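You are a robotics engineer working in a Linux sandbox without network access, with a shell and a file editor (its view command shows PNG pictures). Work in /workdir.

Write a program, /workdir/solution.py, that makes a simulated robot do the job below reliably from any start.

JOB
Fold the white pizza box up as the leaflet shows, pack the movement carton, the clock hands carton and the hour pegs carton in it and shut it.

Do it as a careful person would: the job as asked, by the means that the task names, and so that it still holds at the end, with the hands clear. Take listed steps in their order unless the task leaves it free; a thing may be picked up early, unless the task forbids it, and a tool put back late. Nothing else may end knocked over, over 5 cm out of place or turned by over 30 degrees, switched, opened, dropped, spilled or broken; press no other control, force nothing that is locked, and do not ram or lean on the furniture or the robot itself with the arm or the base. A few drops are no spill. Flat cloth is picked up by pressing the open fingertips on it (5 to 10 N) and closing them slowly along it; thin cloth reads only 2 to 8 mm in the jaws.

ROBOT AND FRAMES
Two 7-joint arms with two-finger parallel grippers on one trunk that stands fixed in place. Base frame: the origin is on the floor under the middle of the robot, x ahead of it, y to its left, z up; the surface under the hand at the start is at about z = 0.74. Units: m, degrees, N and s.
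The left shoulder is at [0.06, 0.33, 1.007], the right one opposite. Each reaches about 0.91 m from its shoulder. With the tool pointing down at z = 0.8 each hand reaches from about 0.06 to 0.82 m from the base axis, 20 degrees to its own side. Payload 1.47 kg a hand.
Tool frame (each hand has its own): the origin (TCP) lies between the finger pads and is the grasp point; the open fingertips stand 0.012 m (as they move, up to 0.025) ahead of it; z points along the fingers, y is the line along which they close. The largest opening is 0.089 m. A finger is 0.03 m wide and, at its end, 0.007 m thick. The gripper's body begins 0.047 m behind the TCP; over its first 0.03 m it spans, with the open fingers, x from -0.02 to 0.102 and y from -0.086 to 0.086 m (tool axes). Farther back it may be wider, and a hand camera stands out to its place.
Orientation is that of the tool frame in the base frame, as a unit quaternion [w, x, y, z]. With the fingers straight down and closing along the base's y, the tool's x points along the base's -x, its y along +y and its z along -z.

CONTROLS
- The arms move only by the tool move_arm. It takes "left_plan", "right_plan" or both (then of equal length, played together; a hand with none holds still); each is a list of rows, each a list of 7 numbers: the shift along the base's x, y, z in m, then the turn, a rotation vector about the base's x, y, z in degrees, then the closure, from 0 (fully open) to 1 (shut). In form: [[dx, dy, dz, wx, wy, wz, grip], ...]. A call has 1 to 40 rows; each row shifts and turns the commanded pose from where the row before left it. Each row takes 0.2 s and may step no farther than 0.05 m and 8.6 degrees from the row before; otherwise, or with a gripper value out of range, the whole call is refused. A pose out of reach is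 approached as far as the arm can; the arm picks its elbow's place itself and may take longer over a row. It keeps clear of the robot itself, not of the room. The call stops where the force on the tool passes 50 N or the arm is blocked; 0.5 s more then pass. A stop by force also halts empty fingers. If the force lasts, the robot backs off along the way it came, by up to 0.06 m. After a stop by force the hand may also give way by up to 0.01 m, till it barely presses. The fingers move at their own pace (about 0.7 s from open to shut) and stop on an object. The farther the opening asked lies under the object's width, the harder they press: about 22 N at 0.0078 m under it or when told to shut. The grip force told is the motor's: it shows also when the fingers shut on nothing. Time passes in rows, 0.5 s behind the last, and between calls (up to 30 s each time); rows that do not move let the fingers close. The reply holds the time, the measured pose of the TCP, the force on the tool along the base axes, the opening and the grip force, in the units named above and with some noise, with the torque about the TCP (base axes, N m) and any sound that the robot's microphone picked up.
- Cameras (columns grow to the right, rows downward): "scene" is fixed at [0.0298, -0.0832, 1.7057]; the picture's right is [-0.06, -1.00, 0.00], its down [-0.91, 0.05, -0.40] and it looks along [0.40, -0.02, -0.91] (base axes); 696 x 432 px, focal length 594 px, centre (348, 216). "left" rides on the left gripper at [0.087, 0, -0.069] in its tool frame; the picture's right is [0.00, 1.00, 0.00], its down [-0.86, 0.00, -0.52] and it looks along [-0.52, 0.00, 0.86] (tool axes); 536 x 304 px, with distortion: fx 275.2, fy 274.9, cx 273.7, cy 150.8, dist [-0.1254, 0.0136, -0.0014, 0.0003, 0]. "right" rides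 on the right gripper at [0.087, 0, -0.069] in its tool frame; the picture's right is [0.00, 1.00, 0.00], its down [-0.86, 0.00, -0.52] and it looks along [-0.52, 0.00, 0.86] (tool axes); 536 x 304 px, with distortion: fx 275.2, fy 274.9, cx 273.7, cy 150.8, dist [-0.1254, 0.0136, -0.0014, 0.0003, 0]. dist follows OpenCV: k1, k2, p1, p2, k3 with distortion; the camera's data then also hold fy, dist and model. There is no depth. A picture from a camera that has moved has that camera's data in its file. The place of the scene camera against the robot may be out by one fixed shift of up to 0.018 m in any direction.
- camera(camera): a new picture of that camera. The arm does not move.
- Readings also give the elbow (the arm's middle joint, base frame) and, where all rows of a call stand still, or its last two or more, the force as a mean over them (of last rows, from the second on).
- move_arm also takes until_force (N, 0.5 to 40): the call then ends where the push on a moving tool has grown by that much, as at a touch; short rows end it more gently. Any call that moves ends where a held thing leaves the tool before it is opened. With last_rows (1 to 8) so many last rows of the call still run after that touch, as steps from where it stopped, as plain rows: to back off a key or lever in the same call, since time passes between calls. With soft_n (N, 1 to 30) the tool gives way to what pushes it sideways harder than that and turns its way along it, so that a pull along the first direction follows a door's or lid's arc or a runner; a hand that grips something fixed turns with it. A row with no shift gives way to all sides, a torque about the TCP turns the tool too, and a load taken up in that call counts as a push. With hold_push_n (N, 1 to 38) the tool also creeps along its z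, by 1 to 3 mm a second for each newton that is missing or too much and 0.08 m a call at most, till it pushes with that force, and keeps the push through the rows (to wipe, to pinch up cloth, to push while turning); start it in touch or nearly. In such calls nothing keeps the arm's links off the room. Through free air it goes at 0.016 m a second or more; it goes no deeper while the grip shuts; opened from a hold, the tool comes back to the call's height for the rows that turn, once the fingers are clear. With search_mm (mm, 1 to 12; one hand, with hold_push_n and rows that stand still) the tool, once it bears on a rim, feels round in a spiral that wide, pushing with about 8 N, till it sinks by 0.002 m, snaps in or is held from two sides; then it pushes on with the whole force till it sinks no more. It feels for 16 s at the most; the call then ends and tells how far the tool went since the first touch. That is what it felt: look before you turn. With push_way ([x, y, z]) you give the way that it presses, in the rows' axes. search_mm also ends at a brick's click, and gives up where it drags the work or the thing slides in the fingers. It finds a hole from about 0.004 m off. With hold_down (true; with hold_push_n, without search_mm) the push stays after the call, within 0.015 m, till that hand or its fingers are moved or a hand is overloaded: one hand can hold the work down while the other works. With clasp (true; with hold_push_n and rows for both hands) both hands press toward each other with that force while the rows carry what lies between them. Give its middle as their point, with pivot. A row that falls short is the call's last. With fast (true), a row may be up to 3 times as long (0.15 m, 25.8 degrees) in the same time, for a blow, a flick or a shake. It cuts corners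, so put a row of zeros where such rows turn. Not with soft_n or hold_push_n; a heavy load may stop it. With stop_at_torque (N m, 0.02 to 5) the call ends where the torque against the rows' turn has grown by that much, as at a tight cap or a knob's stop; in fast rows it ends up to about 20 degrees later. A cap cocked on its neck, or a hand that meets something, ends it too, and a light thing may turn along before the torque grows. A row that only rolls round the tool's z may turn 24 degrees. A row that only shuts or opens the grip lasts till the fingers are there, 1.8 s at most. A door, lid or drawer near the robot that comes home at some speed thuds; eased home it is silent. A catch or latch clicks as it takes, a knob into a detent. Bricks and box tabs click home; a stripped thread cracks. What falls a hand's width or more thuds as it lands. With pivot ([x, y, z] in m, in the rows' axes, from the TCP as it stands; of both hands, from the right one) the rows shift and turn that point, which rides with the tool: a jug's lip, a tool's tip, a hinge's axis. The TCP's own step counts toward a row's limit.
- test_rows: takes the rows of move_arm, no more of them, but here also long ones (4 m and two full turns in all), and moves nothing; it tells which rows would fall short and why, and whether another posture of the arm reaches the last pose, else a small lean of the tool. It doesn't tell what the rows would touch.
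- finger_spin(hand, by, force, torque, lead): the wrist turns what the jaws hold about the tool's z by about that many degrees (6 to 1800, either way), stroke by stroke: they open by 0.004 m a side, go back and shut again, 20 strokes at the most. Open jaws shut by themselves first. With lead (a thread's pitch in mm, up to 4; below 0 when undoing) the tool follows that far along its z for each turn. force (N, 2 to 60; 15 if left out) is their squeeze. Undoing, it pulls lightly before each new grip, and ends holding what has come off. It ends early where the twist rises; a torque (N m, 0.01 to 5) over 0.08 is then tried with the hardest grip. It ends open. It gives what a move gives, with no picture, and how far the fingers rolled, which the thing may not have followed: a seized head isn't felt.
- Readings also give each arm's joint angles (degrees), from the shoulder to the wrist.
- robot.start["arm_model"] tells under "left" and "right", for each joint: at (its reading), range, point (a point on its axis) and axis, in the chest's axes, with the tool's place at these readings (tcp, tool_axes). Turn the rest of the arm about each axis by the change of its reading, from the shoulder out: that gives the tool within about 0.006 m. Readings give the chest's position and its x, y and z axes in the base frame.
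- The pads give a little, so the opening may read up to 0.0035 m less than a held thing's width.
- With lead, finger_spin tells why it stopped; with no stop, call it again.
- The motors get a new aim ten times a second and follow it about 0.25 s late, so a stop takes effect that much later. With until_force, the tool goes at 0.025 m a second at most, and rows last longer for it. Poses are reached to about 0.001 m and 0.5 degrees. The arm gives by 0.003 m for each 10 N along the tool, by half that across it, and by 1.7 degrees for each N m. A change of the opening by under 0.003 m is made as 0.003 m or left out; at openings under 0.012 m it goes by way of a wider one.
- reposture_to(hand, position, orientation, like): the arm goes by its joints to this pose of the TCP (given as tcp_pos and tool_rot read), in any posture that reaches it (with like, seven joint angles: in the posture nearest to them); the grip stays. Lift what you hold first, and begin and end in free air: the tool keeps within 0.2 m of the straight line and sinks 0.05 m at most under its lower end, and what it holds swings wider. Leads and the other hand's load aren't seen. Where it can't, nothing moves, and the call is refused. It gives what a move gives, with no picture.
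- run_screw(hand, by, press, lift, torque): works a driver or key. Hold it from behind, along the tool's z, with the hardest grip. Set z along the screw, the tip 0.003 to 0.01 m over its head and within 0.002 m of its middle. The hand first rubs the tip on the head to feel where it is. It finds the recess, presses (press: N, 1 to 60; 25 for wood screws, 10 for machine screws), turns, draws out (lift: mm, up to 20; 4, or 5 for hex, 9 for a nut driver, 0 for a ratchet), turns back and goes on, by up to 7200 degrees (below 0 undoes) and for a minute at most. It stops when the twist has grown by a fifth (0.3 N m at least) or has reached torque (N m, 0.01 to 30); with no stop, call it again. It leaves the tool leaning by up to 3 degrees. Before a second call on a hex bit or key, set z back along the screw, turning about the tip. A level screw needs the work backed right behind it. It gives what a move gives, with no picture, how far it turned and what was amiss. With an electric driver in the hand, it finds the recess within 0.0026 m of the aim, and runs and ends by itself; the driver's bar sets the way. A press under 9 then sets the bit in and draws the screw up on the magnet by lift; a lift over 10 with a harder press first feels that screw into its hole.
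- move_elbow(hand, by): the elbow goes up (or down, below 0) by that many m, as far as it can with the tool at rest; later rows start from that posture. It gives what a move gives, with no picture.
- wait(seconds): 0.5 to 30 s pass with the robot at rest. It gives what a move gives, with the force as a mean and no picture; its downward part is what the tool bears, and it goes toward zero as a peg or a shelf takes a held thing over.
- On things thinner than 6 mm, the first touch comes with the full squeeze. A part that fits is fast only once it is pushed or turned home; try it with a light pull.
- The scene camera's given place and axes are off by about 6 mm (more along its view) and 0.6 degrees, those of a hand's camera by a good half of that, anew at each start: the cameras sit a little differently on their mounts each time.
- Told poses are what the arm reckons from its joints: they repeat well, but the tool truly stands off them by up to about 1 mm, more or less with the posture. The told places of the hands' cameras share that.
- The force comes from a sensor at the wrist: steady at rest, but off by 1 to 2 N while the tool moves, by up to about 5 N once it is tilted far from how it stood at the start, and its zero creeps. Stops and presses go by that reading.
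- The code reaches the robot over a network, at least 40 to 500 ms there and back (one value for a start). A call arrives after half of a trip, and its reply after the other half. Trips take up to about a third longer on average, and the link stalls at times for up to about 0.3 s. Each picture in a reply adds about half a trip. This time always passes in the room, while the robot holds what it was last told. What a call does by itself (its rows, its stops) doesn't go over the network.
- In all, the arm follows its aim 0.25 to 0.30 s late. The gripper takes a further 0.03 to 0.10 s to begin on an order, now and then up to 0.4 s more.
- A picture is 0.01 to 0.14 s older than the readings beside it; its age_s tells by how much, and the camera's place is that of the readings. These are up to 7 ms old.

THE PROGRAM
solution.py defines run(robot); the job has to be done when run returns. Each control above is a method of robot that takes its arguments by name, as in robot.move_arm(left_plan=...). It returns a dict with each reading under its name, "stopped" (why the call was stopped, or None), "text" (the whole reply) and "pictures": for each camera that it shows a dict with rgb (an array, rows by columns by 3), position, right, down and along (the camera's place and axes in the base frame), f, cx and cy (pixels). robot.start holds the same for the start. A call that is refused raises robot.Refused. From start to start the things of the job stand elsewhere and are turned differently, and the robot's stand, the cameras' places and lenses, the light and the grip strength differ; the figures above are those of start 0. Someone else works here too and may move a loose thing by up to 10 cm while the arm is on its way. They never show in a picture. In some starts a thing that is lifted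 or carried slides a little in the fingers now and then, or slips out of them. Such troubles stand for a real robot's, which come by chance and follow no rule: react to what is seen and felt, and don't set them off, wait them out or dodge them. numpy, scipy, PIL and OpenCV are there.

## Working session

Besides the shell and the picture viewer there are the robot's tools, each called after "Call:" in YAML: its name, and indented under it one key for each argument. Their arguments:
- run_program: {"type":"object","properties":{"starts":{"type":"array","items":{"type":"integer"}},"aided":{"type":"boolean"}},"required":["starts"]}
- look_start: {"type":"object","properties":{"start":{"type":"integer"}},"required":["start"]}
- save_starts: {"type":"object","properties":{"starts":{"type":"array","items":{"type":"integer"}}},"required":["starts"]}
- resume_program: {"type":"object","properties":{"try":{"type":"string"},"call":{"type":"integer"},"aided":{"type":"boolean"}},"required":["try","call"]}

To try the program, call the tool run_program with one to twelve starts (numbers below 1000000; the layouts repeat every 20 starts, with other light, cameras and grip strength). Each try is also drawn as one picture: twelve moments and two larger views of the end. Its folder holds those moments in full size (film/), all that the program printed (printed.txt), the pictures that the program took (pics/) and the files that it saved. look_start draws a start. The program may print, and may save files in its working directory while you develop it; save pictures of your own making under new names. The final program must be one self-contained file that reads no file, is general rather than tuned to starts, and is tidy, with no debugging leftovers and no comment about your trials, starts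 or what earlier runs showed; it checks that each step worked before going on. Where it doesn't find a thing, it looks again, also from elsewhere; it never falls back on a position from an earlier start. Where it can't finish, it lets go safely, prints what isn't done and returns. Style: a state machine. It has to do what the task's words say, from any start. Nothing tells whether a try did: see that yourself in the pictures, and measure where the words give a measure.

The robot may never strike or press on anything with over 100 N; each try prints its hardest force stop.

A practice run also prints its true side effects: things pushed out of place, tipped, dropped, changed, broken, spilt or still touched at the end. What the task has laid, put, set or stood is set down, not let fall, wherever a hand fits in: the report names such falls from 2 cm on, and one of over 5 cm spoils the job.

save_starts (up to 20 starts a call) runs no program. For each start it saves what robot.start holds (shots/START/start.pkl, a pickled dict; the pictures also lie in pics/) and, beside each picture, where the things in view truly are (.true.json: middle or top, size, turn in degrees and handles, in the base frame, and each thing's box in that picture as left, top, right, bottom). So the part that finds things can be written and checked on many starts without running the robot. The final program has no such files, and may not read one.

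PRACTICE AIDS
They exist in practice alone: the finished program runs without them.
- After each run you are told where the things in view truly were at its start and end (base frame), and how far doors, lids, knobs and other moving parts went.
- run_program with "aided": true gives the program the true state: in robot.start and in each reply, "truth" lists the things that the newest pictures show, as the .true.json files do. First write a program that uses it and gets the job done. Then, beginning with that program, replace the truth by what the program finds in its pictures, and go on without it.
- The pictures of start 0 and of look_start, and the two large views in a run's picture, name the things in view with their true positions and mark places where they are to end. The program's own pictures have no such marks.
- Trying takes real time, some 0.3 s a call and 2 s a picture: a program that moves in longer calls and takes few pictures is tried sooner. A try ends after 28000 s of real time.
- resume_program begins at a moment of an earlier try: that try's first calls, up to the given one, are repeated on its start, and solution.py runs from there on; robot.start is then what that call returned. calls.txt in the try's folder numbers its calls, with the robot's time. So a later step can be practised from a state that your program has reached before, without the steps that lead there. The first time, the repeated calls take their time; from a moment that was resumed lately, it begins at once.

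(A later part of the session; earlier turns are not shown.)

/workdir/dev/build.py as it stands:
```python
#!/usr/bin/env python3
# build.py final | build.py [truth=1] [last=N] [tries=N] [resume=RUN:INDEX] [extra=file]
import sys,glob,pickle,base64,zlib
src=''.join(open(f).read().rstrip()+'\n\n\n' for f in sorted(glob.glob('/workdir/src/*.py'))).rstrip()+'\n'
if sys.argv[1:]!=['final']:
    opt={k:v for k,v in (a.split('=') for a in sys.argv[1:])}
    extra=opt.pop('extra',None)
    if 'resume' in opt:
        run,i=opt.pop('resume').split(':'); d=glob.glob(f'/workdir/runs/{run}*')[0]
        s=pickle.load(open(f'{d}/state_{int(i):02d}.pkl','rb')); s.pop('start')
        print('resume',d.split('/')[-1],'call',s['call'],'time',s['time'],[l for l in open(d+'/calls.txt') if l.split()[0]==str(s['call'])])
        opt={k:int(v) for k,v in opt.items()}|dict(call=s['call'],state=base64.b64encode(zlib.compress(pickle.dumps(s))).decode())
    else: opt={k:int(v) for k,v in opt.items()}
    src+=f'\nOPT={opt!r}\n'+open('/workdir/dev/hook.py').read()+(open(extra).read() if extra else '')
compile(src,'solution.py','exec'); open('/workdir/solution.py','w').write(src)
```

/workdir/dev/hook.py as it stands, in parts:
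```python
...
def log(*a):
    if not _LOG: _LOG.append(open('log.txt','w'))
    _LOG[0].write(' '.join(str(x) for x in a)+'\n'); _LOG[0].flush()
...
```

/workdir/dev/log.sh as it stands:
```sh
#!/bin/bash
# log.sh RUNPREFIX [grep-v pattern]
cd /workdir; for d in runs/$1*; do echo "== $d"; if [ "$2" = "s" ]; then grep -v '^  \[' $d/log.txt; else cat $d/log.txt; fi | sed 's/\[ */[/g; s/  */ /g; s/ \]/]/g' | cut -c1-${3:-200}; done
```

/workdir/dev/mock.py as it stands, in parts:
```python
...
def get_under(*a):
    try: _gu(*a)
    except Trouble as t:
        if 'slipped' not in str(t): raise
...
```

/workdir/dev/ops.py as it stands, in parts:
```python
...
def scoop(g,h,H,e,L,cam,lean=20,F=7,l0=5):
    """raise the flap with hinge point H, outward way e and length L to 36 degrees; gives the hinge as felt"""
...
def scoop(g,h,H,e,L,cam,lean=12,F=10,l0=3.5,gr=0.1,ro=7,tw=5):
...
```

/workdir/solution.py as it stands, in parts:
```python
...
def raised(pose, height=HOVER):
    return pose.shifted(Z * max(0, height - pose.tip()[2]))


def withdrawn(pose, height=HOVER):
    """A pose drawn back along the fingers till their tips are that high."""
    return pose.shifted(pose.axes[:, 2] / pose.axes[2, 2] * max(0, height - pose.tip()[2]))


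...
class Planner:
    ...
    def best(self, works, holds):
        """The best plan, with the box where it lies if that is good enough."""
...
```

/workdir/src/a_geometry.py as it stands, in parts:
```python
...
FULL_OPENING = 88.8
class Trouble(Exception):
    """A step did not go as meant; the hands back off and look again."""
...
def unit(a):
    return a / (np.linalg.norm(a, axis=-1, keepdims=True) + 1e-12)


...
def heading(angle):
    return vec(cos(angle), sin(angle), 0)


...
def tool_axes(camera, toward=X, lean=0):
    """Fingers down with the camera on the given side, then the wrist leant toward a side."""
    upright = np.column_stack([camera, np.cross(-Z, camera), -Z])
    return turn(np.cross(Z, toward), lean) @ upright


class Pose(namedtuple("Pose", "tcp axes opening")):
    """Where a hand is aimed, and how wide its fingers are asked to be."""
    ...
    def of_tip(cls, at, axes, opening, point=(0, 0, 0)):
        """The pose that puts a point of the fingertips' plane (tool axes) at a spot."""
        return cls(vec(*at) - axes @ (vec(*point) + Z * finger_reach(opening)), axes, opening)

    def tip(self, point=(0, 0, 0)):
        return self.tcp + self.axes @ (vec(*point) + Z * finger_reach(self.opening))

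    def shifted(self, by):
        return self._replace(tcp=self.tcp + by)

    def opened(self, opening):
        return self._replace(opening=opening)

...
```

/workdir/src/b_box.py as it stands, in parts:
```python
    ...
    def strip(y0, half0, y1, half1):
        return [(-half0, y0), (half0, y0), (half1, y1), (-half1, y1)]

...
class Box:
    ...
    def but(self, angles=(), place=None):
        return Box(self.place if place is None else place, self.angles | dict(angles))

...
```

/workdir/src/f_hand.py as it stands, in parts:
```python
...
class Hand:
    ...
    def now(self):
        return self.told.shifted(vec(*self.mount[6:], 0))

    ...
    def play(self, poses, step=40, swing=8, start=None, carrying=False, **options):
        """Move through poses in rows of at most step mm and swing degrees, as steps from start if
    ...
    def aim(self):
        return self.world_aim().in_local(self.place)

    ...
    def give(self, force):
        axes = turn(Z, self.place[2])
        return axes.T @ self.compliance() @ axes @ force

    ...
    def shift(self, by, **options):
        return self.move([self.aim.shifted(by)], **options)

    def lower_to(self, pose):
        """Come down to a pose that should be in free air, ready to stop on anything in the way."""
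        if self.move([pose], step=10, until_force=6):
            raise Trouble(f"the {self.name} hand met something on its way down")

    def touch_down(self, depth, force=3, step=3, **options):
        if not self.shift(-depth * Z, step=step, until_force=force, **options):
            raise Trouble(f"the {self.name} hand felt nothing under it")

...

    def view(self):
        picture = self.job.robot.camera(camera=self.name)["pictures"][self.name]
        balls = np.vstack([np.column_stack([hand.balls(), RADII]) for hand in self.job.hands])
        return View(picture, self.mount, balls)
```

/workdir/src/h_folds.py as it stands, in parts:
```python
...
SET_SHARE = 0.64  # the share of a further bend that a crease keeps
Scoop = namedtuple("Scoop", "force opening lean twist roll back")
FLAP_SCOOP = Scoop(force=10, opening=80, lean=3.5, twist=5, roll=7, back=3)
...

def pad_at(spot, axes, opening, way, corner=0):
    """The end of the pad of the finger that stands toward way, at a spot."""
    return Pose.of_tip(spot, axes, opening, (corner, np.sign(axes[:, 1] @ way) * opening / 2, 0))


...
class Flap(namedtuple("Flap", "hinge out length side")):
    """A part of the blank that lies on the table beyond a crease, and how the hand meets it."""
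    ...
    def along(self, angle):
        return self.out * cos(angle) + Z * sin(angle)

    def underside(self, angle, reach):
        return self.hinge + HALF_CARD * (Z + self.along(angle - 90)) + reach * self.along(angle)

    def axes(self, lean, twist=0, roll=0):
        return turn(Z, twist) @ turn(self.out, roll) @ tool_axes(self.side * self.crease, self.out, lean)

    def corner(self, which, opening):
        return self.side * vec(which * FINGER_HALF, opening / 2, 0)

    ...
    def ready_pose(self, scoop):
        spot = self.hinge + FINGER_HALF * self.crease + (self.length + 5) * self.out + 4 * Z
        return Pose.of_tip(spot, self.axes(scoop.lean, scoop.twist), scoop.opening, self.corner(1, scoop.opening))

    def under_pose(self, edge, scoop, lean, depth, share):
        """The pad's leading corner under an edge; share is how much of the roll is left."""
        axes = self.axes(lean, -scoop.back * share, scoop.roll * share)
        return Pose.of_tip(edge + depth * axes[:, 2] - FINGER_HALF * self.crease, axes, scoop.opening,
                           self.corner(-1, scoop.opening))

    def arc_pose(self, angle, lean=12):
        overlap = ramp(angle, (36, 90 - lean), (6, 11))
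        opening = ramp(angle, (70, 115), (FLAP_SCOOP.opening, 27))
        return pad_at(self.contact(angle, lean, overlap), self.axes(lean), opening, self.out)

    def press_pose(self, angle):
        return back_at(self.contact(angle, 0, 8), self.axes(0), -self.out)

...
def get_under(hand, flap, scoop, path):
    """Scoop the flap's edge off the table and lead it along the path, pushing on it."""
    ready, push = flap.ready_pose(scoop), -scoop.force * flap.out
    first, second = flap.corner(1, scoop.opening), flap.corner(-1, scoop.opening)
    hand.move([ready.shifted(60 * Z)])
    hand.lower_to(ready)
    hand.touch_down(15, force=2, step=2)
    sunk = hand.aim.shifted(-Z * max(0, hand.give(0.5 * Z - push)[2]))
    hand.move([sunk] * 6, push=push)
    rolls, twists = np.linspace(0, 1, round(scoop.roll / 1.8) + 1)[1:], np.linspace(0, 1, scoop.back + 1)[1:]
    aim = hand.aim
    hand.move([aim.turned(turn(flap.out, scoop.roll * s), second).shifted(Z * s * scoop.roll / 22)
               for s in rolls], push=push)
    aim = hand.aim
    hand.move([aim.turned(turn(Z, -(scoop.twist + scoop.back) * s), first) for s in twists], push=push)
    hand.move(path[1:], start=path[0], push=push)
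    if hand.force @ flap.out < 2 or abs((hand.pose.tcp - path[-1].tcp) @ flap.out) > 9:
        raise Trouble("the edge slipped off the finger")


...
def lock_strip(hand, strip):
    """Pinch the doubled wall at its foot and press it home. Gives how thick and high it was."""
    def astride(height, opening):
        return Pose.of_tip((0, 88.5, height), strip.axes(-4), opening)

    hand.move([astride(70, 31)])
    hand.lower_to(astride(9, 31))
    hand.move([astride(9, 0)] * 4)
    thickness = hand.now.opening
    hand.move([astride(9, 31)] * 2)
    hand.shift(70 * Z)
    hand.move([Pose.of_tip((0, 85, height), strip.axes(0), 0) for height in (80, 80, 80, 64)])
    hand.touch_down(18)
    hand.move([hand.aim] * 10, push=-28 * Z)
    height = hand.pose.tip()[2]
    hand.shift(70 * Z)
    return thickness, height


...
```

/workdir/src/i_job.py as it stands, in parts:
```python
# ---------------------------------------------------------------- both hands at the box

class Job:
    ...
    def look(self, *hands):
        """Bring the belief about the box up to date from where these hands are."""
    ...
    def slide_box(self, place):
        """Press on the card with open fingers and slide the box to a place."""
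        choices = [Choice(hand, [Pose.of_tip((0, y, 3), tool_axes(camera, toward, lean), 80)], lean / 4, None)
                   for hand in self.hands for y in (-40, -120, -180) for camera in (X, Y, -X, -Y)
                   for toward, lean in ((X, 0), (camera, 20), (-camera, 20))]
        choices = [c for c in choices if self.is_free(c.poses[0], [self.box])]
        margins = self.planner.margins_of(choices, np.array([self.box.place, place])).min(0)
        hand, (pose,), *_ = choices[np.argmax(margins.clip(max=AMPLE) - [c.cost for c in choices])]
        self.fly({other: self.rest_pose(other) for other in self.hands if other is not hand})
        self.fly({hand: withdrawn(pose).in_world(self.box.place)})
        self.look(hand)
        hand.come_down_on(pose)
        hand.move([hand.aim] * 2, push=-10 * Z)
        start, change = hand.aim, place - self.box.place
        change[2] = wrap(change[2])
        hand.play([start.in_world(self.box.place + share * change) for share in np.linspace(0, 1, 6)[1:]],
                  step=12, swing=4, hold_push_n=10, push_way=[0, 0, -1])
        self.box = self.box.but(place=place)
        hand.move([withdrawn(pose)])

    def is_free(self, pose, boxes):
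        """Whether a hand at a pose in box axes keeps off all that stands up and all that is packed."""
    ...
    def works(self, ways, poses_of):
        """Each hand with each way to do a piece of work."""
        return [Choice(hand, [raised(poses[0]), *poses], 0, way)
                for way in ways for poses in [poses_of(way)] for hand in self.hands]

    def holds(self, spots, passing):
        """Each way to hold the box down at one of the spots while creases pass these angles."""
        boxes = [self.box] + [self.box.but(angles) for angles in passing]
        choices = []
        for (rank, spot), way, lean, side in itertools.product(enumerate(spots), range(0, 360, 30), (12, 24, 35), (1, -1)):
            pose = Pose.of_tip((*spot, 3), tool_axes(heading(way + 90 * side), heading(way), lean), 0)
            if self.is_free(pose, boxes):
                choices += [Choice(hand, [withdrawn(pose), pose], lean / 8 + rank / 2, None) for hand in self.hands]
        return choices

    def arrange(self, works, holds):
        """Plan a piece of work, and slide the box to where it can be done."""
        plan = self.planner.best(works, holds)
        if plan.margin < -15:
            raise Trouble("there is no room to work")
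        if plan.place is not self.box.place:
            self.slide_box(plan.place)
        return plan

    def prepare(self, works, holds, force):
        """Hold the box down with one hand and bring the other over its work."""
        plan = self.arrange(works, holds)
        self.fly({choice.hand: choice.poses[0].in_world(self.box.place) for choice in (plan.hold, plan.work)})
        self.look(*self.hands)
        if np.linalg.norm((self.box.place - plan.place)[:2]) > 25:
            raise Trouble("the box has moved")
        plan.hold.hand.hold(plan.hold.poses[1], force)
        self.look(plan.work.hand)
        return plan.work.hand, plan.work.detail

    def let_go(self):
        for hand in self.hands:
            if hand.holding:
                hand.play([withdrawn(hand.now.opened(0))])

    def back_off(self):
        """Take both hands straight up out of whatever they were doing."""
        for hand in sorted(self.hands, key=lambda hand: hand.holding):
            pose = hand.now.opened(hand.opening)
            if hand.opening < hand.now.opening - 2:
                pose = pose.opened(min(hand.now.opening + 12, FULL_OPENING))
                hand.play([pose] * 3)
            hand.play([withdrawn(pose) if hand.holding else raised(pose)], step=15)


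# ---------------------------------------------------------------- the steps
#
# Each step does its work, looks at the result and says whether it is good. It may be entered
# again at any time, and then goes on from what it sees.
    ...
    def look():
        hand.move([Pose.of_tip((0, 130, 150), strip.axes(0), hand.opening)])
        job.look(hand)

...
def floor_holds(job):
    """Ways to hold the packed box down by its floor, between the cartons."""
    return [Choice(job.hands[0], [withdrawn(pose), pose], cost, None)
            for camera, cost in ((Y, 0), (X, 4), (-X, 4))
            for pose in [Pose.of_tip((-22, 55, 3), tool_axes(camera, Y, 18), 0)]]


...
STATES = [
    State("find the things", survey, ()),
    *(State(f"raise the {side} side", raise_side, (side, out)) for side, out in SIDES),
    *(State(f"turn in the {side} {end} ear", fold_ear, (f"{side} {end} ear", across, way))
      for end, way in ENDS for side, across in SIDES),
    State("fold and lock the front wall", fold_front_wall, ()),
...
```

View /workdir/v/a.png

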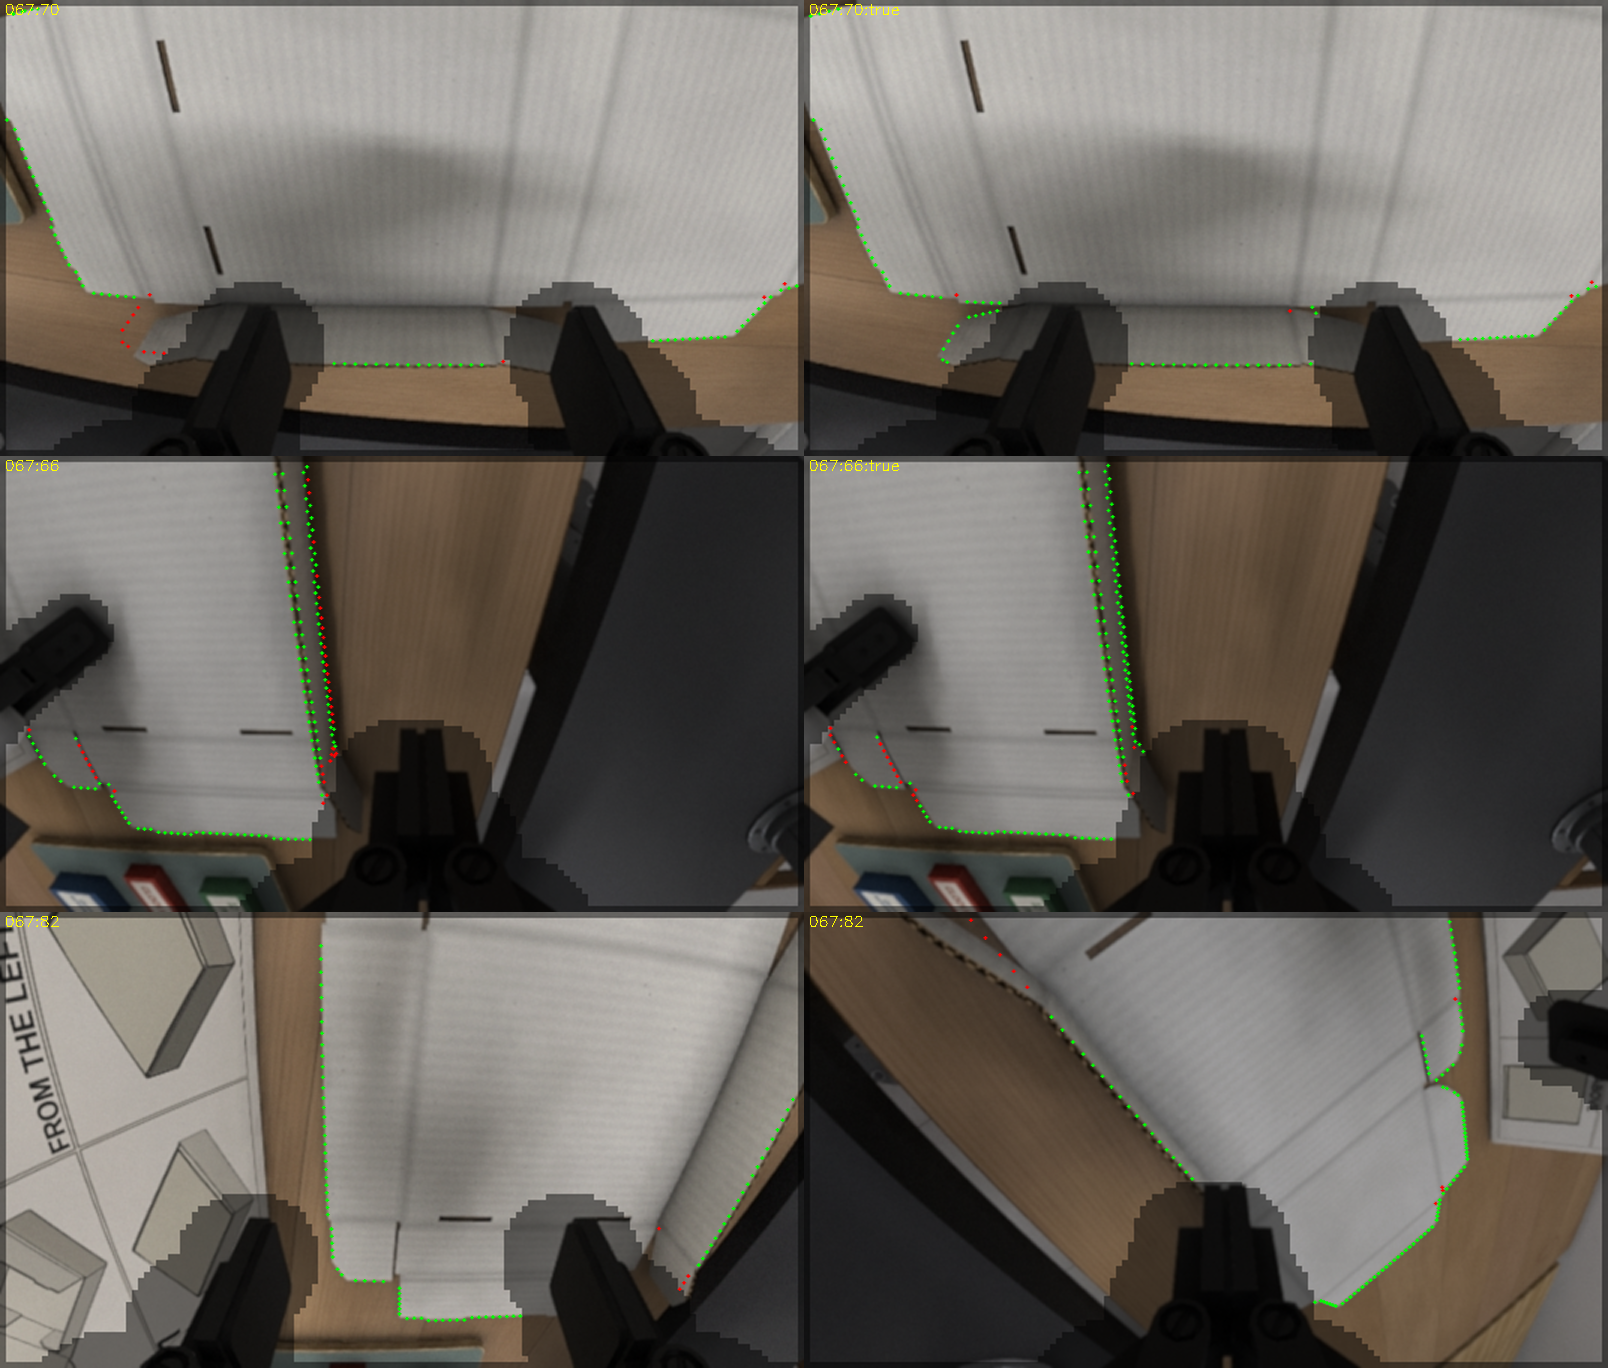

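```bash
cd /workdir; cat > dev/ed.py <<'EOF'
import glob
def sub(f,a,b):
    f=glob.glob(f'/workdir/src/{f}*.py')[0] if len(f)==1 else f
    s=open(f).read(); assert s.count(a)>=1,(f,a); open(f,'w').write(s.replace(a,b,1))
def between(f,a,b,new):
    """replace from marker a up to (not including) marker b"""
    f=glob.glob(f'/workdir/src/{f}*.py')[0] if len(f)==1 else f
    s=open(f).read(); i=s.index(a); j=s.index(b,i+1) if b else len(s); open(f,'w').write(s[:i]+new+s[j:])
EOF
cd dev; python3 - <<'EOF'
from ed import *
between('f','    def touch_down(','    def view(','''    def touch_down(self, pose, force=3, step=3):
        """Feel for the surface that the hand should meet at a pose. A moving arm may read a force
        in free air, so a touch well above the pose only counts if it comes again and again."""
        for _ in range(4):
            if not self.move([pose.shifted(-9 * Z)], step=step, until_force=force):
                raise Trouble(f"the {self.name} hand felt nothing under it")
            if self.pose.tcp[2] < pose.tcp[2] + 2:
                return
        raise Trouble(f"the {self.name} hand met something on its way down")

    def come_down_on(self, pose):
        self.move([withdrawn(pose, 65)])
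        self.lower_to(withdrawn(pose, 18))
        self.touch_down(pose, force=4, step=4)

    def hold(self, pose, force):
        """Press the box down with the fingertips and keep pressing."""
        self.come_down_on(pose)
        way = -unit(self.give(Z))
        self.move([self.aim] * 4, push=-force * way[2] * way, hold_down=True)

    def lift_off(self):
        """Take the push off before drawing back, so that nothing is dragged along."""
        pose = self.now.opened(self.opening)
        self.play([pose, pose, pose.shifted(8 * Z), withdrawn(pose.shifted(8 * Z))])

''')
between('f','    def lower_to(','    def touch_down(','''    def lower_to(self, pose):
        """Come down to a pose that should be in free air, ready to stop on anything in the way."""
        for _ in range(2):
            if not self.move([pose], step=10, until_force=6):
                return
        raise Trouble(f"the {self.name} hand met something on its way down")

''')
between('i','    def let_go(','# -------------','''    def let_go(self):
        for hand in self.hands:
            if hand.holding:
                hand.lift_off()

    def back_off(self):
        """Take both hands straight up out of whatever they were doing."""
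        for hand in self.hands:
            if not hand.holding:
                pose = hand.now.opened(hand.opening)
                if hand.opening < hand.now.opening - 2:
                    pose = pose.opened(min(hand.now.opening + 12, FULL_OPENING))
                    hand.play([pose] * 3)
                hand.play([raised(pose)], step=15)
        self.let_go()


''')
sub('i','''        self.box = self.box.but(place=place)
        hand.move([withdrawn(pose)])
''','''        self.box = self.box.but(place=place)
        hand.lift_off()
        self.look(hand)
''')
between('i','    def arrange(','    def prepare(','''    def arrange(self, works, holds):
        """Plan a piece of work, and slide the box to where it can be done."""
        for _ in range(4):
            plan = self.planner.best(works, holds)
            if plan.margin < -15:
                break
            if plan.place is self.box.place:
                return plan
            self.slide_box(plan.place)
        raise Trouble("there is no room to work")

''')
sub('i','''            pose = Pose.of_tip((*spot, 3), tool_axes(heading(way + 90 * side), heading(way), lean), 0)
''','''            pose = Pose.of_tip((*spot, 3 + lean / 12), tool_axes(heading(way + 90 * side), heading(way), lean), 0)
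''')
sub('i','Pose.of_tip((-22, 55, 3)','Pose.of_tip((-22, 55, 4.5)')
sub('h','''    hand.touch_down(18)
''','''    hand.touch_down(Pose.of_tip((0, 85, 55), strip.axes(0), 0))
''')
between('h','Scoop = namedtuple','\n\ndef pad_at','''Scoop = namedtuple("Scoop", "force down opening lean twist roll back")
FLAP_SCOOP = Scoop(force=10, down=2, opening=80, lean=3.5, twist=5, roll=7, back=3)
STRIP_SCOOP = Scoop(force=7, down=1, opening=62, lean=8, twist=8, roll=11, back=4)
''')
sub('h','''(self.length + 5) * self.out + 4 * Z''','''(self.length + 5) * self.out''')
sub('h','''    hand.move([ready.shifted(60 * Z)])
    hand.lower_to(ready)
    hand.touch_down(15, force=2, step=2)
    sunk = hand.aim.shifted(-Z * max(0, hand.give(0.5 * Z - push)[2]))
''','''    hand.move([ready.shifted(62 * Z)])
    hand.lower_to(ready.shifted(5 * Z))
    hand.touch_down(ready, force=2, step=2)
    sunk = hand.aim.shifted(-Z * max(0, hand.give(scoop.down * Z - push)[2]))
''')
EOF
cd ..; cat > dev/x_scoop.py <<'EOF'
def x_scoop(job):
    name,out='near side',-X; job.guesses=[{}]
    def poses(flap): return [flap.ready_pose(FLAP_SCOOP), flap.arc_pose(50), flap.press_pose(15)]
    hand,flap=job.prepare(job.works([Flap(96.5*out,out,49.1,s) for s in (1,-1)],poses),job.holds([(0,0),(20,0),(40,0)],[]),30)
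    A=FLAP_SCOOP
    V=[A._replace(down=0.5),A._replace(down=3),A._replace(down=6),A._replace(down=3,opening=62),A._replace(down=3,lean=8),A._replace(down=3,force=7),A._replace(down=3,force=14),
       A._replace(down=3,lean=14),STRIP_SCOOP._replace(down=0.5),STRIP_SCOOP._replace(down=3),A._replace(down=3,lean=1.5),A._replace(down=3,force=4,lean=8)]
    for sc in V:
        first=math.degrees(3.2/flap.length); rec=[]; mv=hand.move
        def move(*a,**k):
            r=mv(*a,**k); p=hand.pose; rec.append((p.tip(flap.corner(1,p.opening)),p.tip(flap.corner(-1,p.opening)),hand.force)); return r
        hand.move=move
        try:
            get_under(hand,flap,sc,[flap.under_pose(flap.underside(a,flap.length),sc,sc.lean,3,1) for a in np.linspace(first,first+3,3)]); ok='OK  '
        except Trouble as t: ok='FAIL'
        hand.move=mv
        job.robot.camera(camera=hand.name); ang=job.robot.T[name]['now']
        log(' SC',ok,tuple(sc)[:4],'ang',ang,'touch z %.1f'%rec[-5][0][2],'push',rec[-4][0][::2],rec[-4][2][::2],'roll',rec[-3][0][::2],rec[-3][2][::2],'twist z %.1f'%rec[-2][1][2])
        hand.shift(10*out+3*Z); hand.shift(25*Z)
    return True
STATES[1]=STATES[1]._replace(step=x_scoop,arguments=())
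EOF
python3 dev/build.py last=1 tries=2 extra=dev/x_scoop.py
```

```text
(no output)
```

Call:
run_program:
  starts: [0,2,6,7]
  aided: true

```text
start 0: the program ran to its end; ended at 229 s after 150 calls; force stops 0; side effects: none; picture: runs/068_start0/film.png
truly, at the start (base frame, m): white pizza box middle [0.423, -0.136, 0.741], turned -174.0 degrees; movement carton middle [0.559, 0.179, 0.763], turned 100.0 degrees; white pizza box inside top [0.423, -0.138, 0.743], turned -174.0 degrees; clock hands carton middle [0.475, 0.163, 0.76], turned 100.0 degrees; hour pegs carton middle [0.401, 0.15, 0.761], turned 100.0 degrees; box folding leaflet middle [0.672, -0.198, 0.873], turned -84.0 degrees; white pizza box left side middle [0.543, -0.123, 0.741], turned to 0.0 degrees (shut 90.0, open 0.0); white pizza box left back ear middle [0.556, -0.238, 0.741], turned to 0.0 degrees (shut 90.0, open 0.0); white pizza box back wall middle [0.436, -0.252, 0.741], turned to -0.0 degrees (shut 90.0, open 0.0); white pizza box left front ear middle [0.53, -0.006, 0.741], turned to -0.0 degrees (shut 90.0, open 0.0); order goods board middle [0.48, 0.164, 0.746], turned 100.0 degrees; white pizza box front wall middle [0.41, -0.021, 0.741], turned to -0.0 degrees (shut 90.0, open 0.0); white pizza box left lid wing middle [0.559, -0.353, 0.741], turned to 0.0 degrees (shut 90.0, open 0.0); white pizza box wall top middle [0.407, 0.007, 0.741], turned to -0.0 degrees (shut 90.0, open 0.0); white pizza box lid middle [0.449, -0.362, 0.741], turned to 0.0 degrees (shut 90.0, open 0.0); white pizza box right side middle [0.303, -0.15, 0.741], turned to 0.0 degrees (shut 90.0, open 0.0)
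truly, at the end (base frame, m): white pizza box middle [0.425, -0.136, 0.742], turned -173.0 degrees; movement carton middle [0.559, 0.179, 0.763], turned 100.0 degrees; white pizza box inside top [0.425, -0.138, 0.743], turned -173.0 degrees; clock hands carton middle [0.475, 0.163, 0.76], turned 100.0 degrees; hour pegs carton middle [0.401, 0.15, 0.761], turned 100.0 degrees; white pizza box right lid wing middle [0.341, -0.378, 0.742], turned to 0.0 degrees (shut 90.0, open 0.0); white pizza box lid flap middle [0.464, -0.468, 0.741], turned to 0.0 degrees (shut 90.0, open 0.0); green cloth middle [0.482, 0.429, 0.757], its own corners [[0.441, 0.544, 0.741], [0.47, 0.453, 0.74], [0.598, 0.333, 0.741], [0.417, 0.393, 0.741]], 25% lying open; white pizza box lid middle [0.451, -0.362, 0.742], turned to -0.0 degrees (shut 90.0, open 0.0); white pizza box right back ear middle [0.318, -0.265, 0.742], turned to 0.0 degrees (shut 90.0, open 0.0); white pizza box back wall middle [0.438, -0.252, 0.742], turned to 0.0 degrees (shut 90.0, open 0.0); white pizza box left lid wing middle [0.562, -0.352, 0.742], turned to 0.0 degrees (shut 90.0, open 0.0); white pizza box left back ear middle [0.558, -0.237, 0.742], turned to -0.0 degrees (shut 90.0, open 0.0); white pizza box right side middle [0.304, -0.151, 0.742], turned to 1.1 degrees (shut 90.0, open 0.0); order goods board middle [0.48, 0.164, 0.746], turned 100.0 degrees
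truly, parts that move: white pizza box left side turns from 90 (shut) to 0 (open) degrees: 0 at the start, 0 to 0.1 on the way, 0.1 at the end; white pizza box left back ear turns from 90 (shut) to 0 (open) degrees: 0 at the start, 0 to 0 on the way, -0 at the end; white pizza box back wall turns from 90 (shut) to 0 (open) degrees: -0 at the start, -0 to -0 on the way, 0 at the end; white pizza box left front ear turns from 90 (shut) to 0 (open) degrees: -0 at the start, -0 to -0 on the way, -0 at the end; white pizza box front wall turns from 90 (shut) to 0 (open) degrees: -0 at the start, -0 to -0 on the way, 0 at the end; white pizza box left lid wing turns from 90 (shut) to 0 (open) degrees: 0 at the start, 0 to 0 on the way, 0 at the end; white pizza box wall top turns from 90 (shut) to 0 (open) degrees: -0 at the start, -0 to -0 on the way, -0 at the end; white pizza box lid turns from 90 (shut) to 0 (open) degrees: 0 at the start, 0 to 0 on the way, -0 at the end
The box is folded, packed and shut.

start 2: the program ran to its end; ended at 59 s after 22 calls; force stops 0; side effects: none; picture: runs/068_start2/film.png
truly, at the start (base frame, m): white pizza box middle [0.492, -0.262, 0.741], turned -178.0 degrees; movement carton middle [0.473, 0.001, 0.763], turned 9.0 degrees; white pizza box inside top [0.492, -0.263, 0.743], turned -178.0 degrees; clock hands carton middle [0.459, 0.085, 0.76], turned 9.0 degrees; hour pegs carton middle [0.447, 0.159, 0.761], turned 9.0 degrees; order goods board middle [0.46, 0.08, 0.746], turned 9.0 degrees; white pizza box back wall middle [0.496, -0.378, 0.741], turned to -0.0 degrees (shut 90.0, open 0.0); white pizza box right back ear middle [0.375, -0.381, 0.741], turned to 0.0 degrees (shut 90.0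, open 0.0); white pizza box right side middle [0.371, -0.266, 0.741], turned to 0.0 degrees (shut 90.0, open 0.0); white pizza box lid middle [0.5, -0.489, 0.741], turned to 0.0 degrees (shut 90.0, open 0.0); white pizza box left back ear middle [0.617, -0.373, 0.741], turned to 0.0 degrees (shut 90.0, open 0.0); white pizza box right lid wing middle [0.389, -0.496, 0.741], turned to 0.0 degrees (shut 90.0, open 0.0); white pizza box left side middle [0.613, -0.258, 0.741], turned to 0.0 degrees (shut 90.0, open 0.0); white pizza box inner wall middle [0.486, -0.09, 0.741], turned to 0.0 degrees (shut 90.0, open 0.0); white pizza box front wall middle [0.488, -0.145, 0.741], turned to -0.0 degrees (shut 90.0, open 0.0); white pizza box right front ear middle [0.367, -0.148, 0.741], turned to -0.0 degrees (shut 90.0, open 0.0)
truly, at the end (base frame, m): white pizza box middle [0.492, -0.262, 0.741], turned -178.0 degrees; movement carton middle [0.473, 0.001, 0.763], turned 9.0 degrees; white pizza box inside top [0.492, -0.263, 0.743], turned -178.0 degrees; clock hands carton middle [0.459, 0.085, 0.76], turned 9.0 degrees; hour pegs carton middle [0.447, 0.159, 0.761], turned 9.0 degrees; white pizza box right lid wing middle [0.389, -0.496, 0.741], turned to 0.0 degrees (shut 90.0, open 0.0); white pizza box right back ear middle [0.375, -0.381, 0.741], turned to 0.0 degrees (shut 90.0, open 0.0); white pizza box lid middle [0.5, -0.489, 0.741], turned to 0.0 degrees (shut 90.0, open 0.0); white pizza box lid flap middle [0.503, -0.595, 0.741], turned to 0.0 degrees (shut 90.0, open 0.0); white pizza box back wall middle [0.496, -0.378, 0.741], turned to -0.0 degrees (shut 90.0, open 0.0); white pizza box right side middle [0.371, -0.266, 0.741], turned to 0.0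 degrees (shut 90.0, open 0.0); white pizza box left lid wing middle [0.611, -0.488, 0.741], turned to 0.0 degrees (shut 90.0, open 0.0); green cloth middle [0.582, 0.329, 0.757], its own corners [[0.541, 0.444, 0.741], [0.57, 0.353, 0.74], [0.698, 0.233, 0.741], [0.517, 0.293, 0.741]], 25% lying open; white pizza box left back ear middle [0.617, -0.373, 0.741], turned to 0.0 degrees (shut 90.0, open 0.0); white pizza box right front ear middle [0.367, -0.148, 0.741], turned to -0.0 degrees (shut 90.0, open 0.0); white pizza box left side middle [0.613, -0.258, 0.741], turned to 0.0 degrees (shut 90.0, open 0.0)
truly, parts that move: white pizza box back wall turns from 90 (shut) to 0 (open) degrees: -0 at the start, -0 to -0 on the way, -0 at the end; white pizza box right back ear turns from 90 (shut) to 0 (open) degrees: 0 at the start, 0 to 0 on the way, 0 at the end; white pizza box right side turns from 90 (shut) to 0 (open) degrees: 0 at the start, 0 to 0 on the way, 0 at the end; white pizza box lid turns from 90 (shut) to 0 (open) degrees: 0 at the start, 0 to 0 on the way, 0 at the end; white pizza box left back ear turns from 90 (shut) to 0 (open) degrees: 0 at the start, 0 to 0 on the way, 0 at the end; white pizza box right lid wing turns from 90 (shut) to 0 (open) degrees: 0 at the start, 0 to 0 on the way, 0 at the end; white pizza box left side turns from 90 (shut) to 0 (open) degrees: 0 at the start, 0 to 0 on the way, 0 at the end; white pizza box inner wall turns from 90 (shut) to 0 (open) degrees: 0 at the start, 0 to 0 on the way, 0 at the end
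find the things: the leaflet is not in view
find the things: the leaflet is not in view
Not done: find the things, raise the near side

start 6: the program ran to its end; ended at 255 s after 148 calls; force stops 0; side effects: none; picture: runs/068_start6/film.png
truly, at the start (base frame, m): white pizza box middle [0.524, -0.078, 0.741], turned -174.0 degrees; movement carton middle [0.454, 0.223, 0.763], turned -88.0 degrees; white pizza box inside top [0.524, -0.08, 0.743], turned -174.0 degrees; clock hands carton middle [0.538, 0.225, 0.76], turned -88.0 degrees; hour pegs carton middle [0.613, 0.227, 0.761], turned -88.0 degrees; white pizza box right side middle [0.403, -0.091, 0.741], turned to 0.0 degrees (shut 90.0, open 0.0); white pizza box right back ear middle [0.416, -0.206, 0.741], turned to 0.0 degrees (shut 90.0, open 0.0); white pizza box back wall middle [0.536, -0.194, 0.741], turned to -0.0 degrees (shut 90.0, open 0.0); white pizza box right front ear middle [0.391, 0.026, 0.741], turned to -0.0 degrees (shut 90.0, open 0.0); white pizza box front wall middle [0.512, 0.037, 0.741], turned to -0.0 degrees (shut 90.0, open 0.0); white pizza box right lid wing middle [0.438, -0.319, 0.741], turned to 0.0 degrees (shut 90.0, open 0.0); white pizza box wall top middle [0.509, 0.065, 0.741], turned to -0.0 degrees (shut 90.0, open 0.0); white pizza box left side middle [0.644, -0.066, 0.741], turned to 0.0 degrees (shut 90.0, open 0.0); white pizza box lid middle [0.548, -0.304, 0.741], turned to 0.0 degrees (shut 90.0, open 0.0); order goods board middle [0.533, 0.225, 0.746], turned -88.0 degrees; white pizza box left back ear middle [0.656, -0.181, 0.741], turned to 0.0 degrees (shut 90.0, open 0.0)
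truly, at the end (base frame, m): white pizza box middle [0.525, -0.078, 0.742], turned -174.0 degrees; movement carton middle [0.454, 0.223, 0.763], turned -88.0 degrees; white pizza box inside top [0.526, -0.08, 0.743], turned -174.0 degrees; clock hands carton middle [0.538, 0.225, 0.76], turned -88.0 degrees; hour pegs carton middle [0.613, 0.227, 0.761], turned -88.0 degrees; white pizza box right lid wing middle [0.441, -0.319, 0.742], turned to 0.0 degrees (shut 90.0, open 0.0); white pizza box lid flap middle [0.563, -0.41, 0.741], turned to 0.0 degrees (shut 90.0, open 0.0); green cloth middle [0.632, 0.529, 0.757], its own corners [[0.591, 0.644, 0.741], [0.62, 0.552, 0.74], [0.748, 0.433, 0.741], [0.568, 0.492, 0.741]], 25% lying open; white pizza box lid middle [0.551, -0.304, 0.741], turned to 0.0 degrees (shut 90.0, open 0.0); white pizza box right back ear middle [0.418, -0.207, 0.742], turned to 0.0 degrees (shut 90.0, open 0.0); order goods board middle [0.533, 0.225, 0.746], turned -88.0 degrees; white pizza box back wall middle [0.538, -0.193, 0.741], turned to -0.0 degrees (shut 90.0, open 0.0)
truly, parts that move: white pizza box right side turns from 90 (shut) to 0 (open) degrees: 0 at the start, 0 to 8.1 on the way, 1 at the end; white pizza box right back ear turns from 90 (shut) to 0 (open) degrees: 0 at the start, 0 to 0 on the way, 0 at the end; white pizza box back wall turns from 90 (shut) to 0 (open) degrees: -0 at the start, -0 to -0 on the way, -0 at the end; white pizza box right front ear turns from 90 (shut) to 0 (open) degrees: -0 at the start, -0 to -0 on the way, 0 at the end; white pizza box front wall turns from 90 (shut) to 0 (open) degrees: -0 at the start, -0 to -0 on the way, 0 at the end; white pizza box right lid wing turns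 from 90 (shut) to 0 (open) degrees: 0 at the start, 0 to 0 on the way, 0 at the end; white pizza box wall top turns from 90 (shut) to 0 (open) degrees: -0 at the start, -0 to -0 on the way, -0 at the end; white pizza box left side turns from 90 (shut) to 0 (open) degrees: 0 at the start, 0 to 0 on the way, 0 at the end
The box is folded, packed and shut.

start 7: the program ran to its end; ended at 53 s after 22 calls; force stops 0; side effects: none; picture: runs/068_start7/film.png
truly, at the start (base frame, m): white pizza box middle [0.448, -0.137, 0.741], turned -171.0 degrees; movement carton middle [0.524, 0.165, 0.763], turned 72.0 degrees; white pizza box inside top [0.448, -0.139, 0.743], turned -171.0 degrees; clock hands carton middle [0.444, 0.192, 0.76], turned 72.0 degrees; hour pegs carton middle [0.372, 0.215, 0.761], turned 72.0 degrees; order goods board middle [0.448, 0.19, 0.746], turned 72.0 degrees; white pizza box right side middle [0.328, -0.155, 0.741], turned to 0.0 degrees (shut 90.0, open 0.0); white pizza box back wall middle [0.466, -0.252, 0.741], turned to -0.0 degrees (shut 90.0, open 0.0); white pizza box front wall middle [0.431, -0.022, 0.741], turned to -0.0 degrees (shut 90.0, open 0.0); white pizza box left side middle [0.568, -0.119, 0.741], turned to 0.0 degrees (shut 90.0, open 0.0); white pizza box wall top middle [0.426, 0.005, 0.741], turned to -0.0 degrees (shut 90.0, open 0.0); white pizza box right back ear middle [0.346, -0.27, 0.741], turned to 0.0 degrees (shut 90.0, open 0.0); white pizza box inner wall middle [0.422, 0.033, 0.741], turned to -0.0 degrees (shut 90.0, open 0.0); white pizza box right front ear middle [0.311, -0.039, 0.741], turned to -0.0 degrees (shut 90.0, open 0.0); white pizza box left back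 ear middle [0.585, -0.233, 0.741], turned to 0.0 degrees (shut 90.0, open 0.0); white pizza box left front ear middle [0.55, -0.003, 0.741], turned to -0.0 degrees (shut 90.0, open 0.0)
truly, at the end (base frame, m): white pizza box middle [0.448, -0.137, 0.741], turned -171.0 degrees; movement carton middle [0.524, 0.165, 0.763], turned 72.0 degrees; white pizza box inside top [0.448, -0.139, 0.743], turned -171.0 degrees; clock hands carton middle [0.444, 0.192, 0.76], turned 72.0 degrees; hour pegs carton middle [0.372, 0.215, 0.761], turned 72.0 degrees; white pizza box right lid wing middle [0.373, -0.382, 0.741], turned to 0.0 degrees (shut 90.0, open 0.0); white pizza box lid flap middle [0.498, -0.467, 0.741], turned to 0.0 degrees (shut 90.0, open 0.0); green cloth middle [0.532, 0.479, 0.757], its own corners [[0.491, 0.594, 0.741], [0.52, 0.503, 0.74], [0.648, 0.383, 0.741], [0.467, 0.443, 0.741]], 25% lying open; white pizza box lid middle [0.482, -0.362, 0.741], turned to 0.0 degrees (shut 90.0, open 0.0); white pizza box right back ear middle [0.346, -0.27, 0.741], turned to 0.0 degrees (shut 90.0, open 0.0); white pizza box back wall middle [0.466, -0.252, 0.741], turned to -0.0 degrees (shut 90.0, open 0.0); white pizza box left lid wing middle [0.593, -0.348, 0.741], turned to 0.0 degrees (shut 90.0, open 0.0); order goods board middle [0.448, 0.19, 0.746], turned 72.0 degrees; white pizza box right side middle [0.328, -0.155, 0.741], turned to 0.0 degrees (shut 90.0, open 0.0); white pizza box left back ear middle [0.585, -0.233, 0.741], turned to 0.0 degrees (shut 90.0, open 0.0)
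truly, parts that move: white pizza box right side turns from 90 (shut) to 0 (open) degrees: 0 at the start, 0 to 0 on the way, 0 at the end; white pizza box back wall turns from 90 (shut) to 0 (open) degrees: -0 at the start, -0 to -0 on the way, -0 at the end; white pizza box front wall turns from 90 (shut) to 0 (open) degrees: -0 at the start, -0 to -0 on the way, -0 at the end; white pizza box left side turns from 90 (shut) to 0 (open) degrees: 0 at the start, 0 to 0 on the way, 0 at the end; white pizza box wall top turns from 90 (shut) to 0 (open) degrees: -0 at the start, -0 to -0 on the way, -0 at the end; white pizza box right back ear turns from 90 (shut) to 0 (open) degrees: 0 at the start, 0 to 0 on the way, 0 at the end; white pizza box inner wall turns from 90 (shut) to 0 (open) degrees: -0 at the start, -0 to -0 on the way, -0 at the end; white pizza box right front ear turns from 90 (shut) to 0 (open) degrees: -0 at the start, -0 to -0 on the way, -0 at the end
find the things: the leaflet is not in view
find the things: the leaflet is not in view
Not done: find the things, raise the near side
```

```bash
cd /workdir; dev/log.sh 068 s | grep -v "CARTON\|STATE"
```

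```text
== runs/068_start0
 SEEN [(37, 72), (124, 162), (118, 146), (133, 141), (96, 135), (107, 126), (48, 82), (77, 77)]
 SURVEY [423.4 -134.1 6.5] err 0.5 2.1 0.03 edge 198.0 leaflet [584. -208. 4.5] [-2.7 -2.9 -2.1 -0.2 0.1 0.1 0.3 -0.4] [-3.1 -0.6 -1.1 0. -0.3 0. -0.3 0.4]
 PLAN margin 24 box [423.4 -134.1 6.5] work right cam-90 lean0@-180 [-151. 0. 5.] hold left cam-90 lean12@-0 [40. 0. 4.] 0.0s
 LOOK 21 seen 0.65 0.2s moved [0.2 -0.7 0.2] err 0.7 1.5 0.16 
 LOOK 26 seen 0.85 0.1s moved [0.3 -0.5 -0.] err 0.6 1.6 0.16 
 SC OK (10, 0.5, 80, 3.5) ang 2.3 touch z 0.3 push [-145.9 0.5] [-9.4 2.] roll [-143.5 4.7] [-7.4 1.6] twist z 1.3
 SC OK (10, 3, 80, 3.5) ang 7.1 touch z 0.4 push [-145.8 0.5] [-8.3 0.7] roll [-145.6 3.8] [-10.5 0.2] twist z 0.3
 SC OK (10, 6, 80, 3.5) ang 4.4 touch z 0.4 push [-145.7 -0.1] [-7.3 3.4] roll [-145.6 3.9] [-7.9 2.8] twist z 0.1
 SC OK (10, 3, 62, 3.5) ang 5.4 touch z 0.3 push [-145.5 0.4] [-9.4 2.] roll [-145.3 3.8] [-10.5 1.4] twist z 0.2
 SC OK (10, 3, 80, 8) ang 6.4 touch z 0.8 push [-144.6 0.8] [-10. 2.] roll [-144.9 4.5] [-9.8 -0.2] twist z 0.5
 SC OK (7, 3, 80, 3.5) ang 6.7 touch z 0.2 push [-145.2 0.4] [-7. 3.8] roll [-144.8 3.8] [-7.3 0.9] twist z 0.2
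 SC OK (14, 3, 80, 3.5) ang 4.6 touch z 0.5 push [-144.7 0.4] [-15. 9.8] roll [-144.8 2.8] [-9.8 10.2] twist z 0.7
 SC OK (10, 3, 80, 14) ang 2.5 touch z 1.2 push [-145. 0.9] [-5.4 9.8] roll [-143.6 4.8] [-4.7 -0.7] twist z 0.9
 SC OK (7, 0.5, 62, 8) ang 8.4 touch z 0.8 push [-144.6 0.9] [-6.7 4.6] roll [-144.1 6.2] [-6.3 1.9] twist z 0.5
 SC OK (7, 3, 62, 8) ang 2.2 touch z 1.0 push [-144.7 0.8] [-6.6 4.4] roll [-141. 7.1] [-2.2 0.] twist z 1.2
 SC OK (10, 3, 80, 1.5) ang 6.6 touch z 0.9 push [-145. 0.6] [-10.9 3.1] roll [-144.6 4.8] [-9.3 2.6] twist z 0.9
 SC OK (4, 3, 80, 8) ang 2.6 touch z 0.8 push [-146.5 1.1] [-0. -0.7] roll [-143.1 4.4] [-2.1 -0.9] twist z 0.8
PRINT The box is folded, packed and shut.
== runs/068_start2
PRINT find the things: the leaflet is not in view
FAILED find the things
PRINT find the things: the leaflet is not in view
FAILED find the things
PRINT Not done: find the things, raise the near side
== runs/068_start6
 SEEN [(98, 99), (185, 187), (87, 87), (111, 113), (127, 130), (117, 119), (78, 79), (69, 69)]
 SURVEY [523.9 -77.8 6.2] err -0.0 0.6 0.05 edge 346.0 leaflet [760. -136. 4.5] [-0.3 4.3 0.9 -0.1 0.3 0. 0. -1.1] [1.4 -2. 8.8 0.1 -0.1 0.3 -0. 1.1]
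 PLAN margin 24 box [523.9 -77.8 6.2] work right cam-90 lean0@-180 [-151. 0. 5.] hold left cam-60 lean12@30 [40. 0. 4.] 0.0s
 LOOK 20 seen 0.90 0.2s moved [-0.5 -0.2 -0.2] err -0.6 0.6 -0.26 
 LOOK 25 seen 0.92 0.1s moved [1.9 -0.6 0.4] err 1.4 0.5 0.17 
 SC FAIL (10, 0.5, 80, 3.5) ang -0.0 touch z 0.4 push [-145.5 0.8] [-9.7 3.6] roll [-138.2 6.2] [-1.3 4.4] twist z 3.1
 SC FAIL (10, 3, 80, 3.5) ang 3.8 touch z 0.5 push [-145.6 0.6] [-9.5 3.3] roll [-145.5 4.] [-9.6 2.4] twist z 0.4
 SC OK (10, 6, 80, 3.5) ang 5.2 touch z 0.5 push [-145.7 0.1] [-10. 5.3] roll [-145.7 4.] [-9.6 4.4] twist z 0.6
 SC OK (10, 3, 62, 3.5) ang 5.0 touch z 0.5 push [-146. 0.4] [-10.3 4.9] roll [-145.4 4.] [-9.9 4.] twist z 0.5
 SC OK (10, 3, 80, 8) ang 4.8 touch z 0.6 push [-145.2 0.6] [-10.1 4.1] roll [-144.8 4.2] [-9.3 3.7] twist z 0.6
 SC OK (7, 3, 80, 3.5) ang 6.0 touch z 0.5 push [-145.4 0.5] [-7.2 1.7] roll [-145.4 3.8] [-6.6 0.7] twist z 0.1
 SC OK (14, 3, 80, 3.5) ang 5.0 touch z 0.5 push [-145.1 0.4] [-13.5 3.6] roll [-144.3 3.9] [-14.6 4.] twist z 0.5
 SC OK (10, 3, 80, 14) ang 4.8 touch z 1.4 push [-144.1 1.1] [-9.4 4.2] roll [-143.7 5.] [-10.1 2.6] twist z 1.2
 SC OK (7, 0.5, 62, 8) ang 8.1 touch z 1.0 push [-144.6 0.8] [-7. 2.9] roll [-144.2 6.3] [-6.7 2.3] twist z 0.6
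 SC OK (7, 3, 62, 8) ang 7.0 touch z 0.8 push [-144.6 1.] [-6.5 3.] roll [-143.8 6.1] [-6.9 2.1] twist z 0.6
 SC OK (10, 3, 80, 1.5) ang 5.1 touch z 1.1 push [-144.5 1.1] [-9.8 2.7] roll [-144.4 4.6] [-10. 2.8] twist z 0.8
 SC OK (4, 3, 80, 8) ang 3.4 touch z 0.8 push [-144.8 0.7] [-1.7 3.1] roll [-144.4 4.3] [-4.4 2.5] twist z 0.9
PRINT The box is folded, packed and shut.
== runs/068_start7
PRINT find the things: the leaflet is not in view
FAILED find the things
PRINT find the things: the leaflet is not in view
FAILED find the things
PRINT Not done: find the things, raise the near side
```

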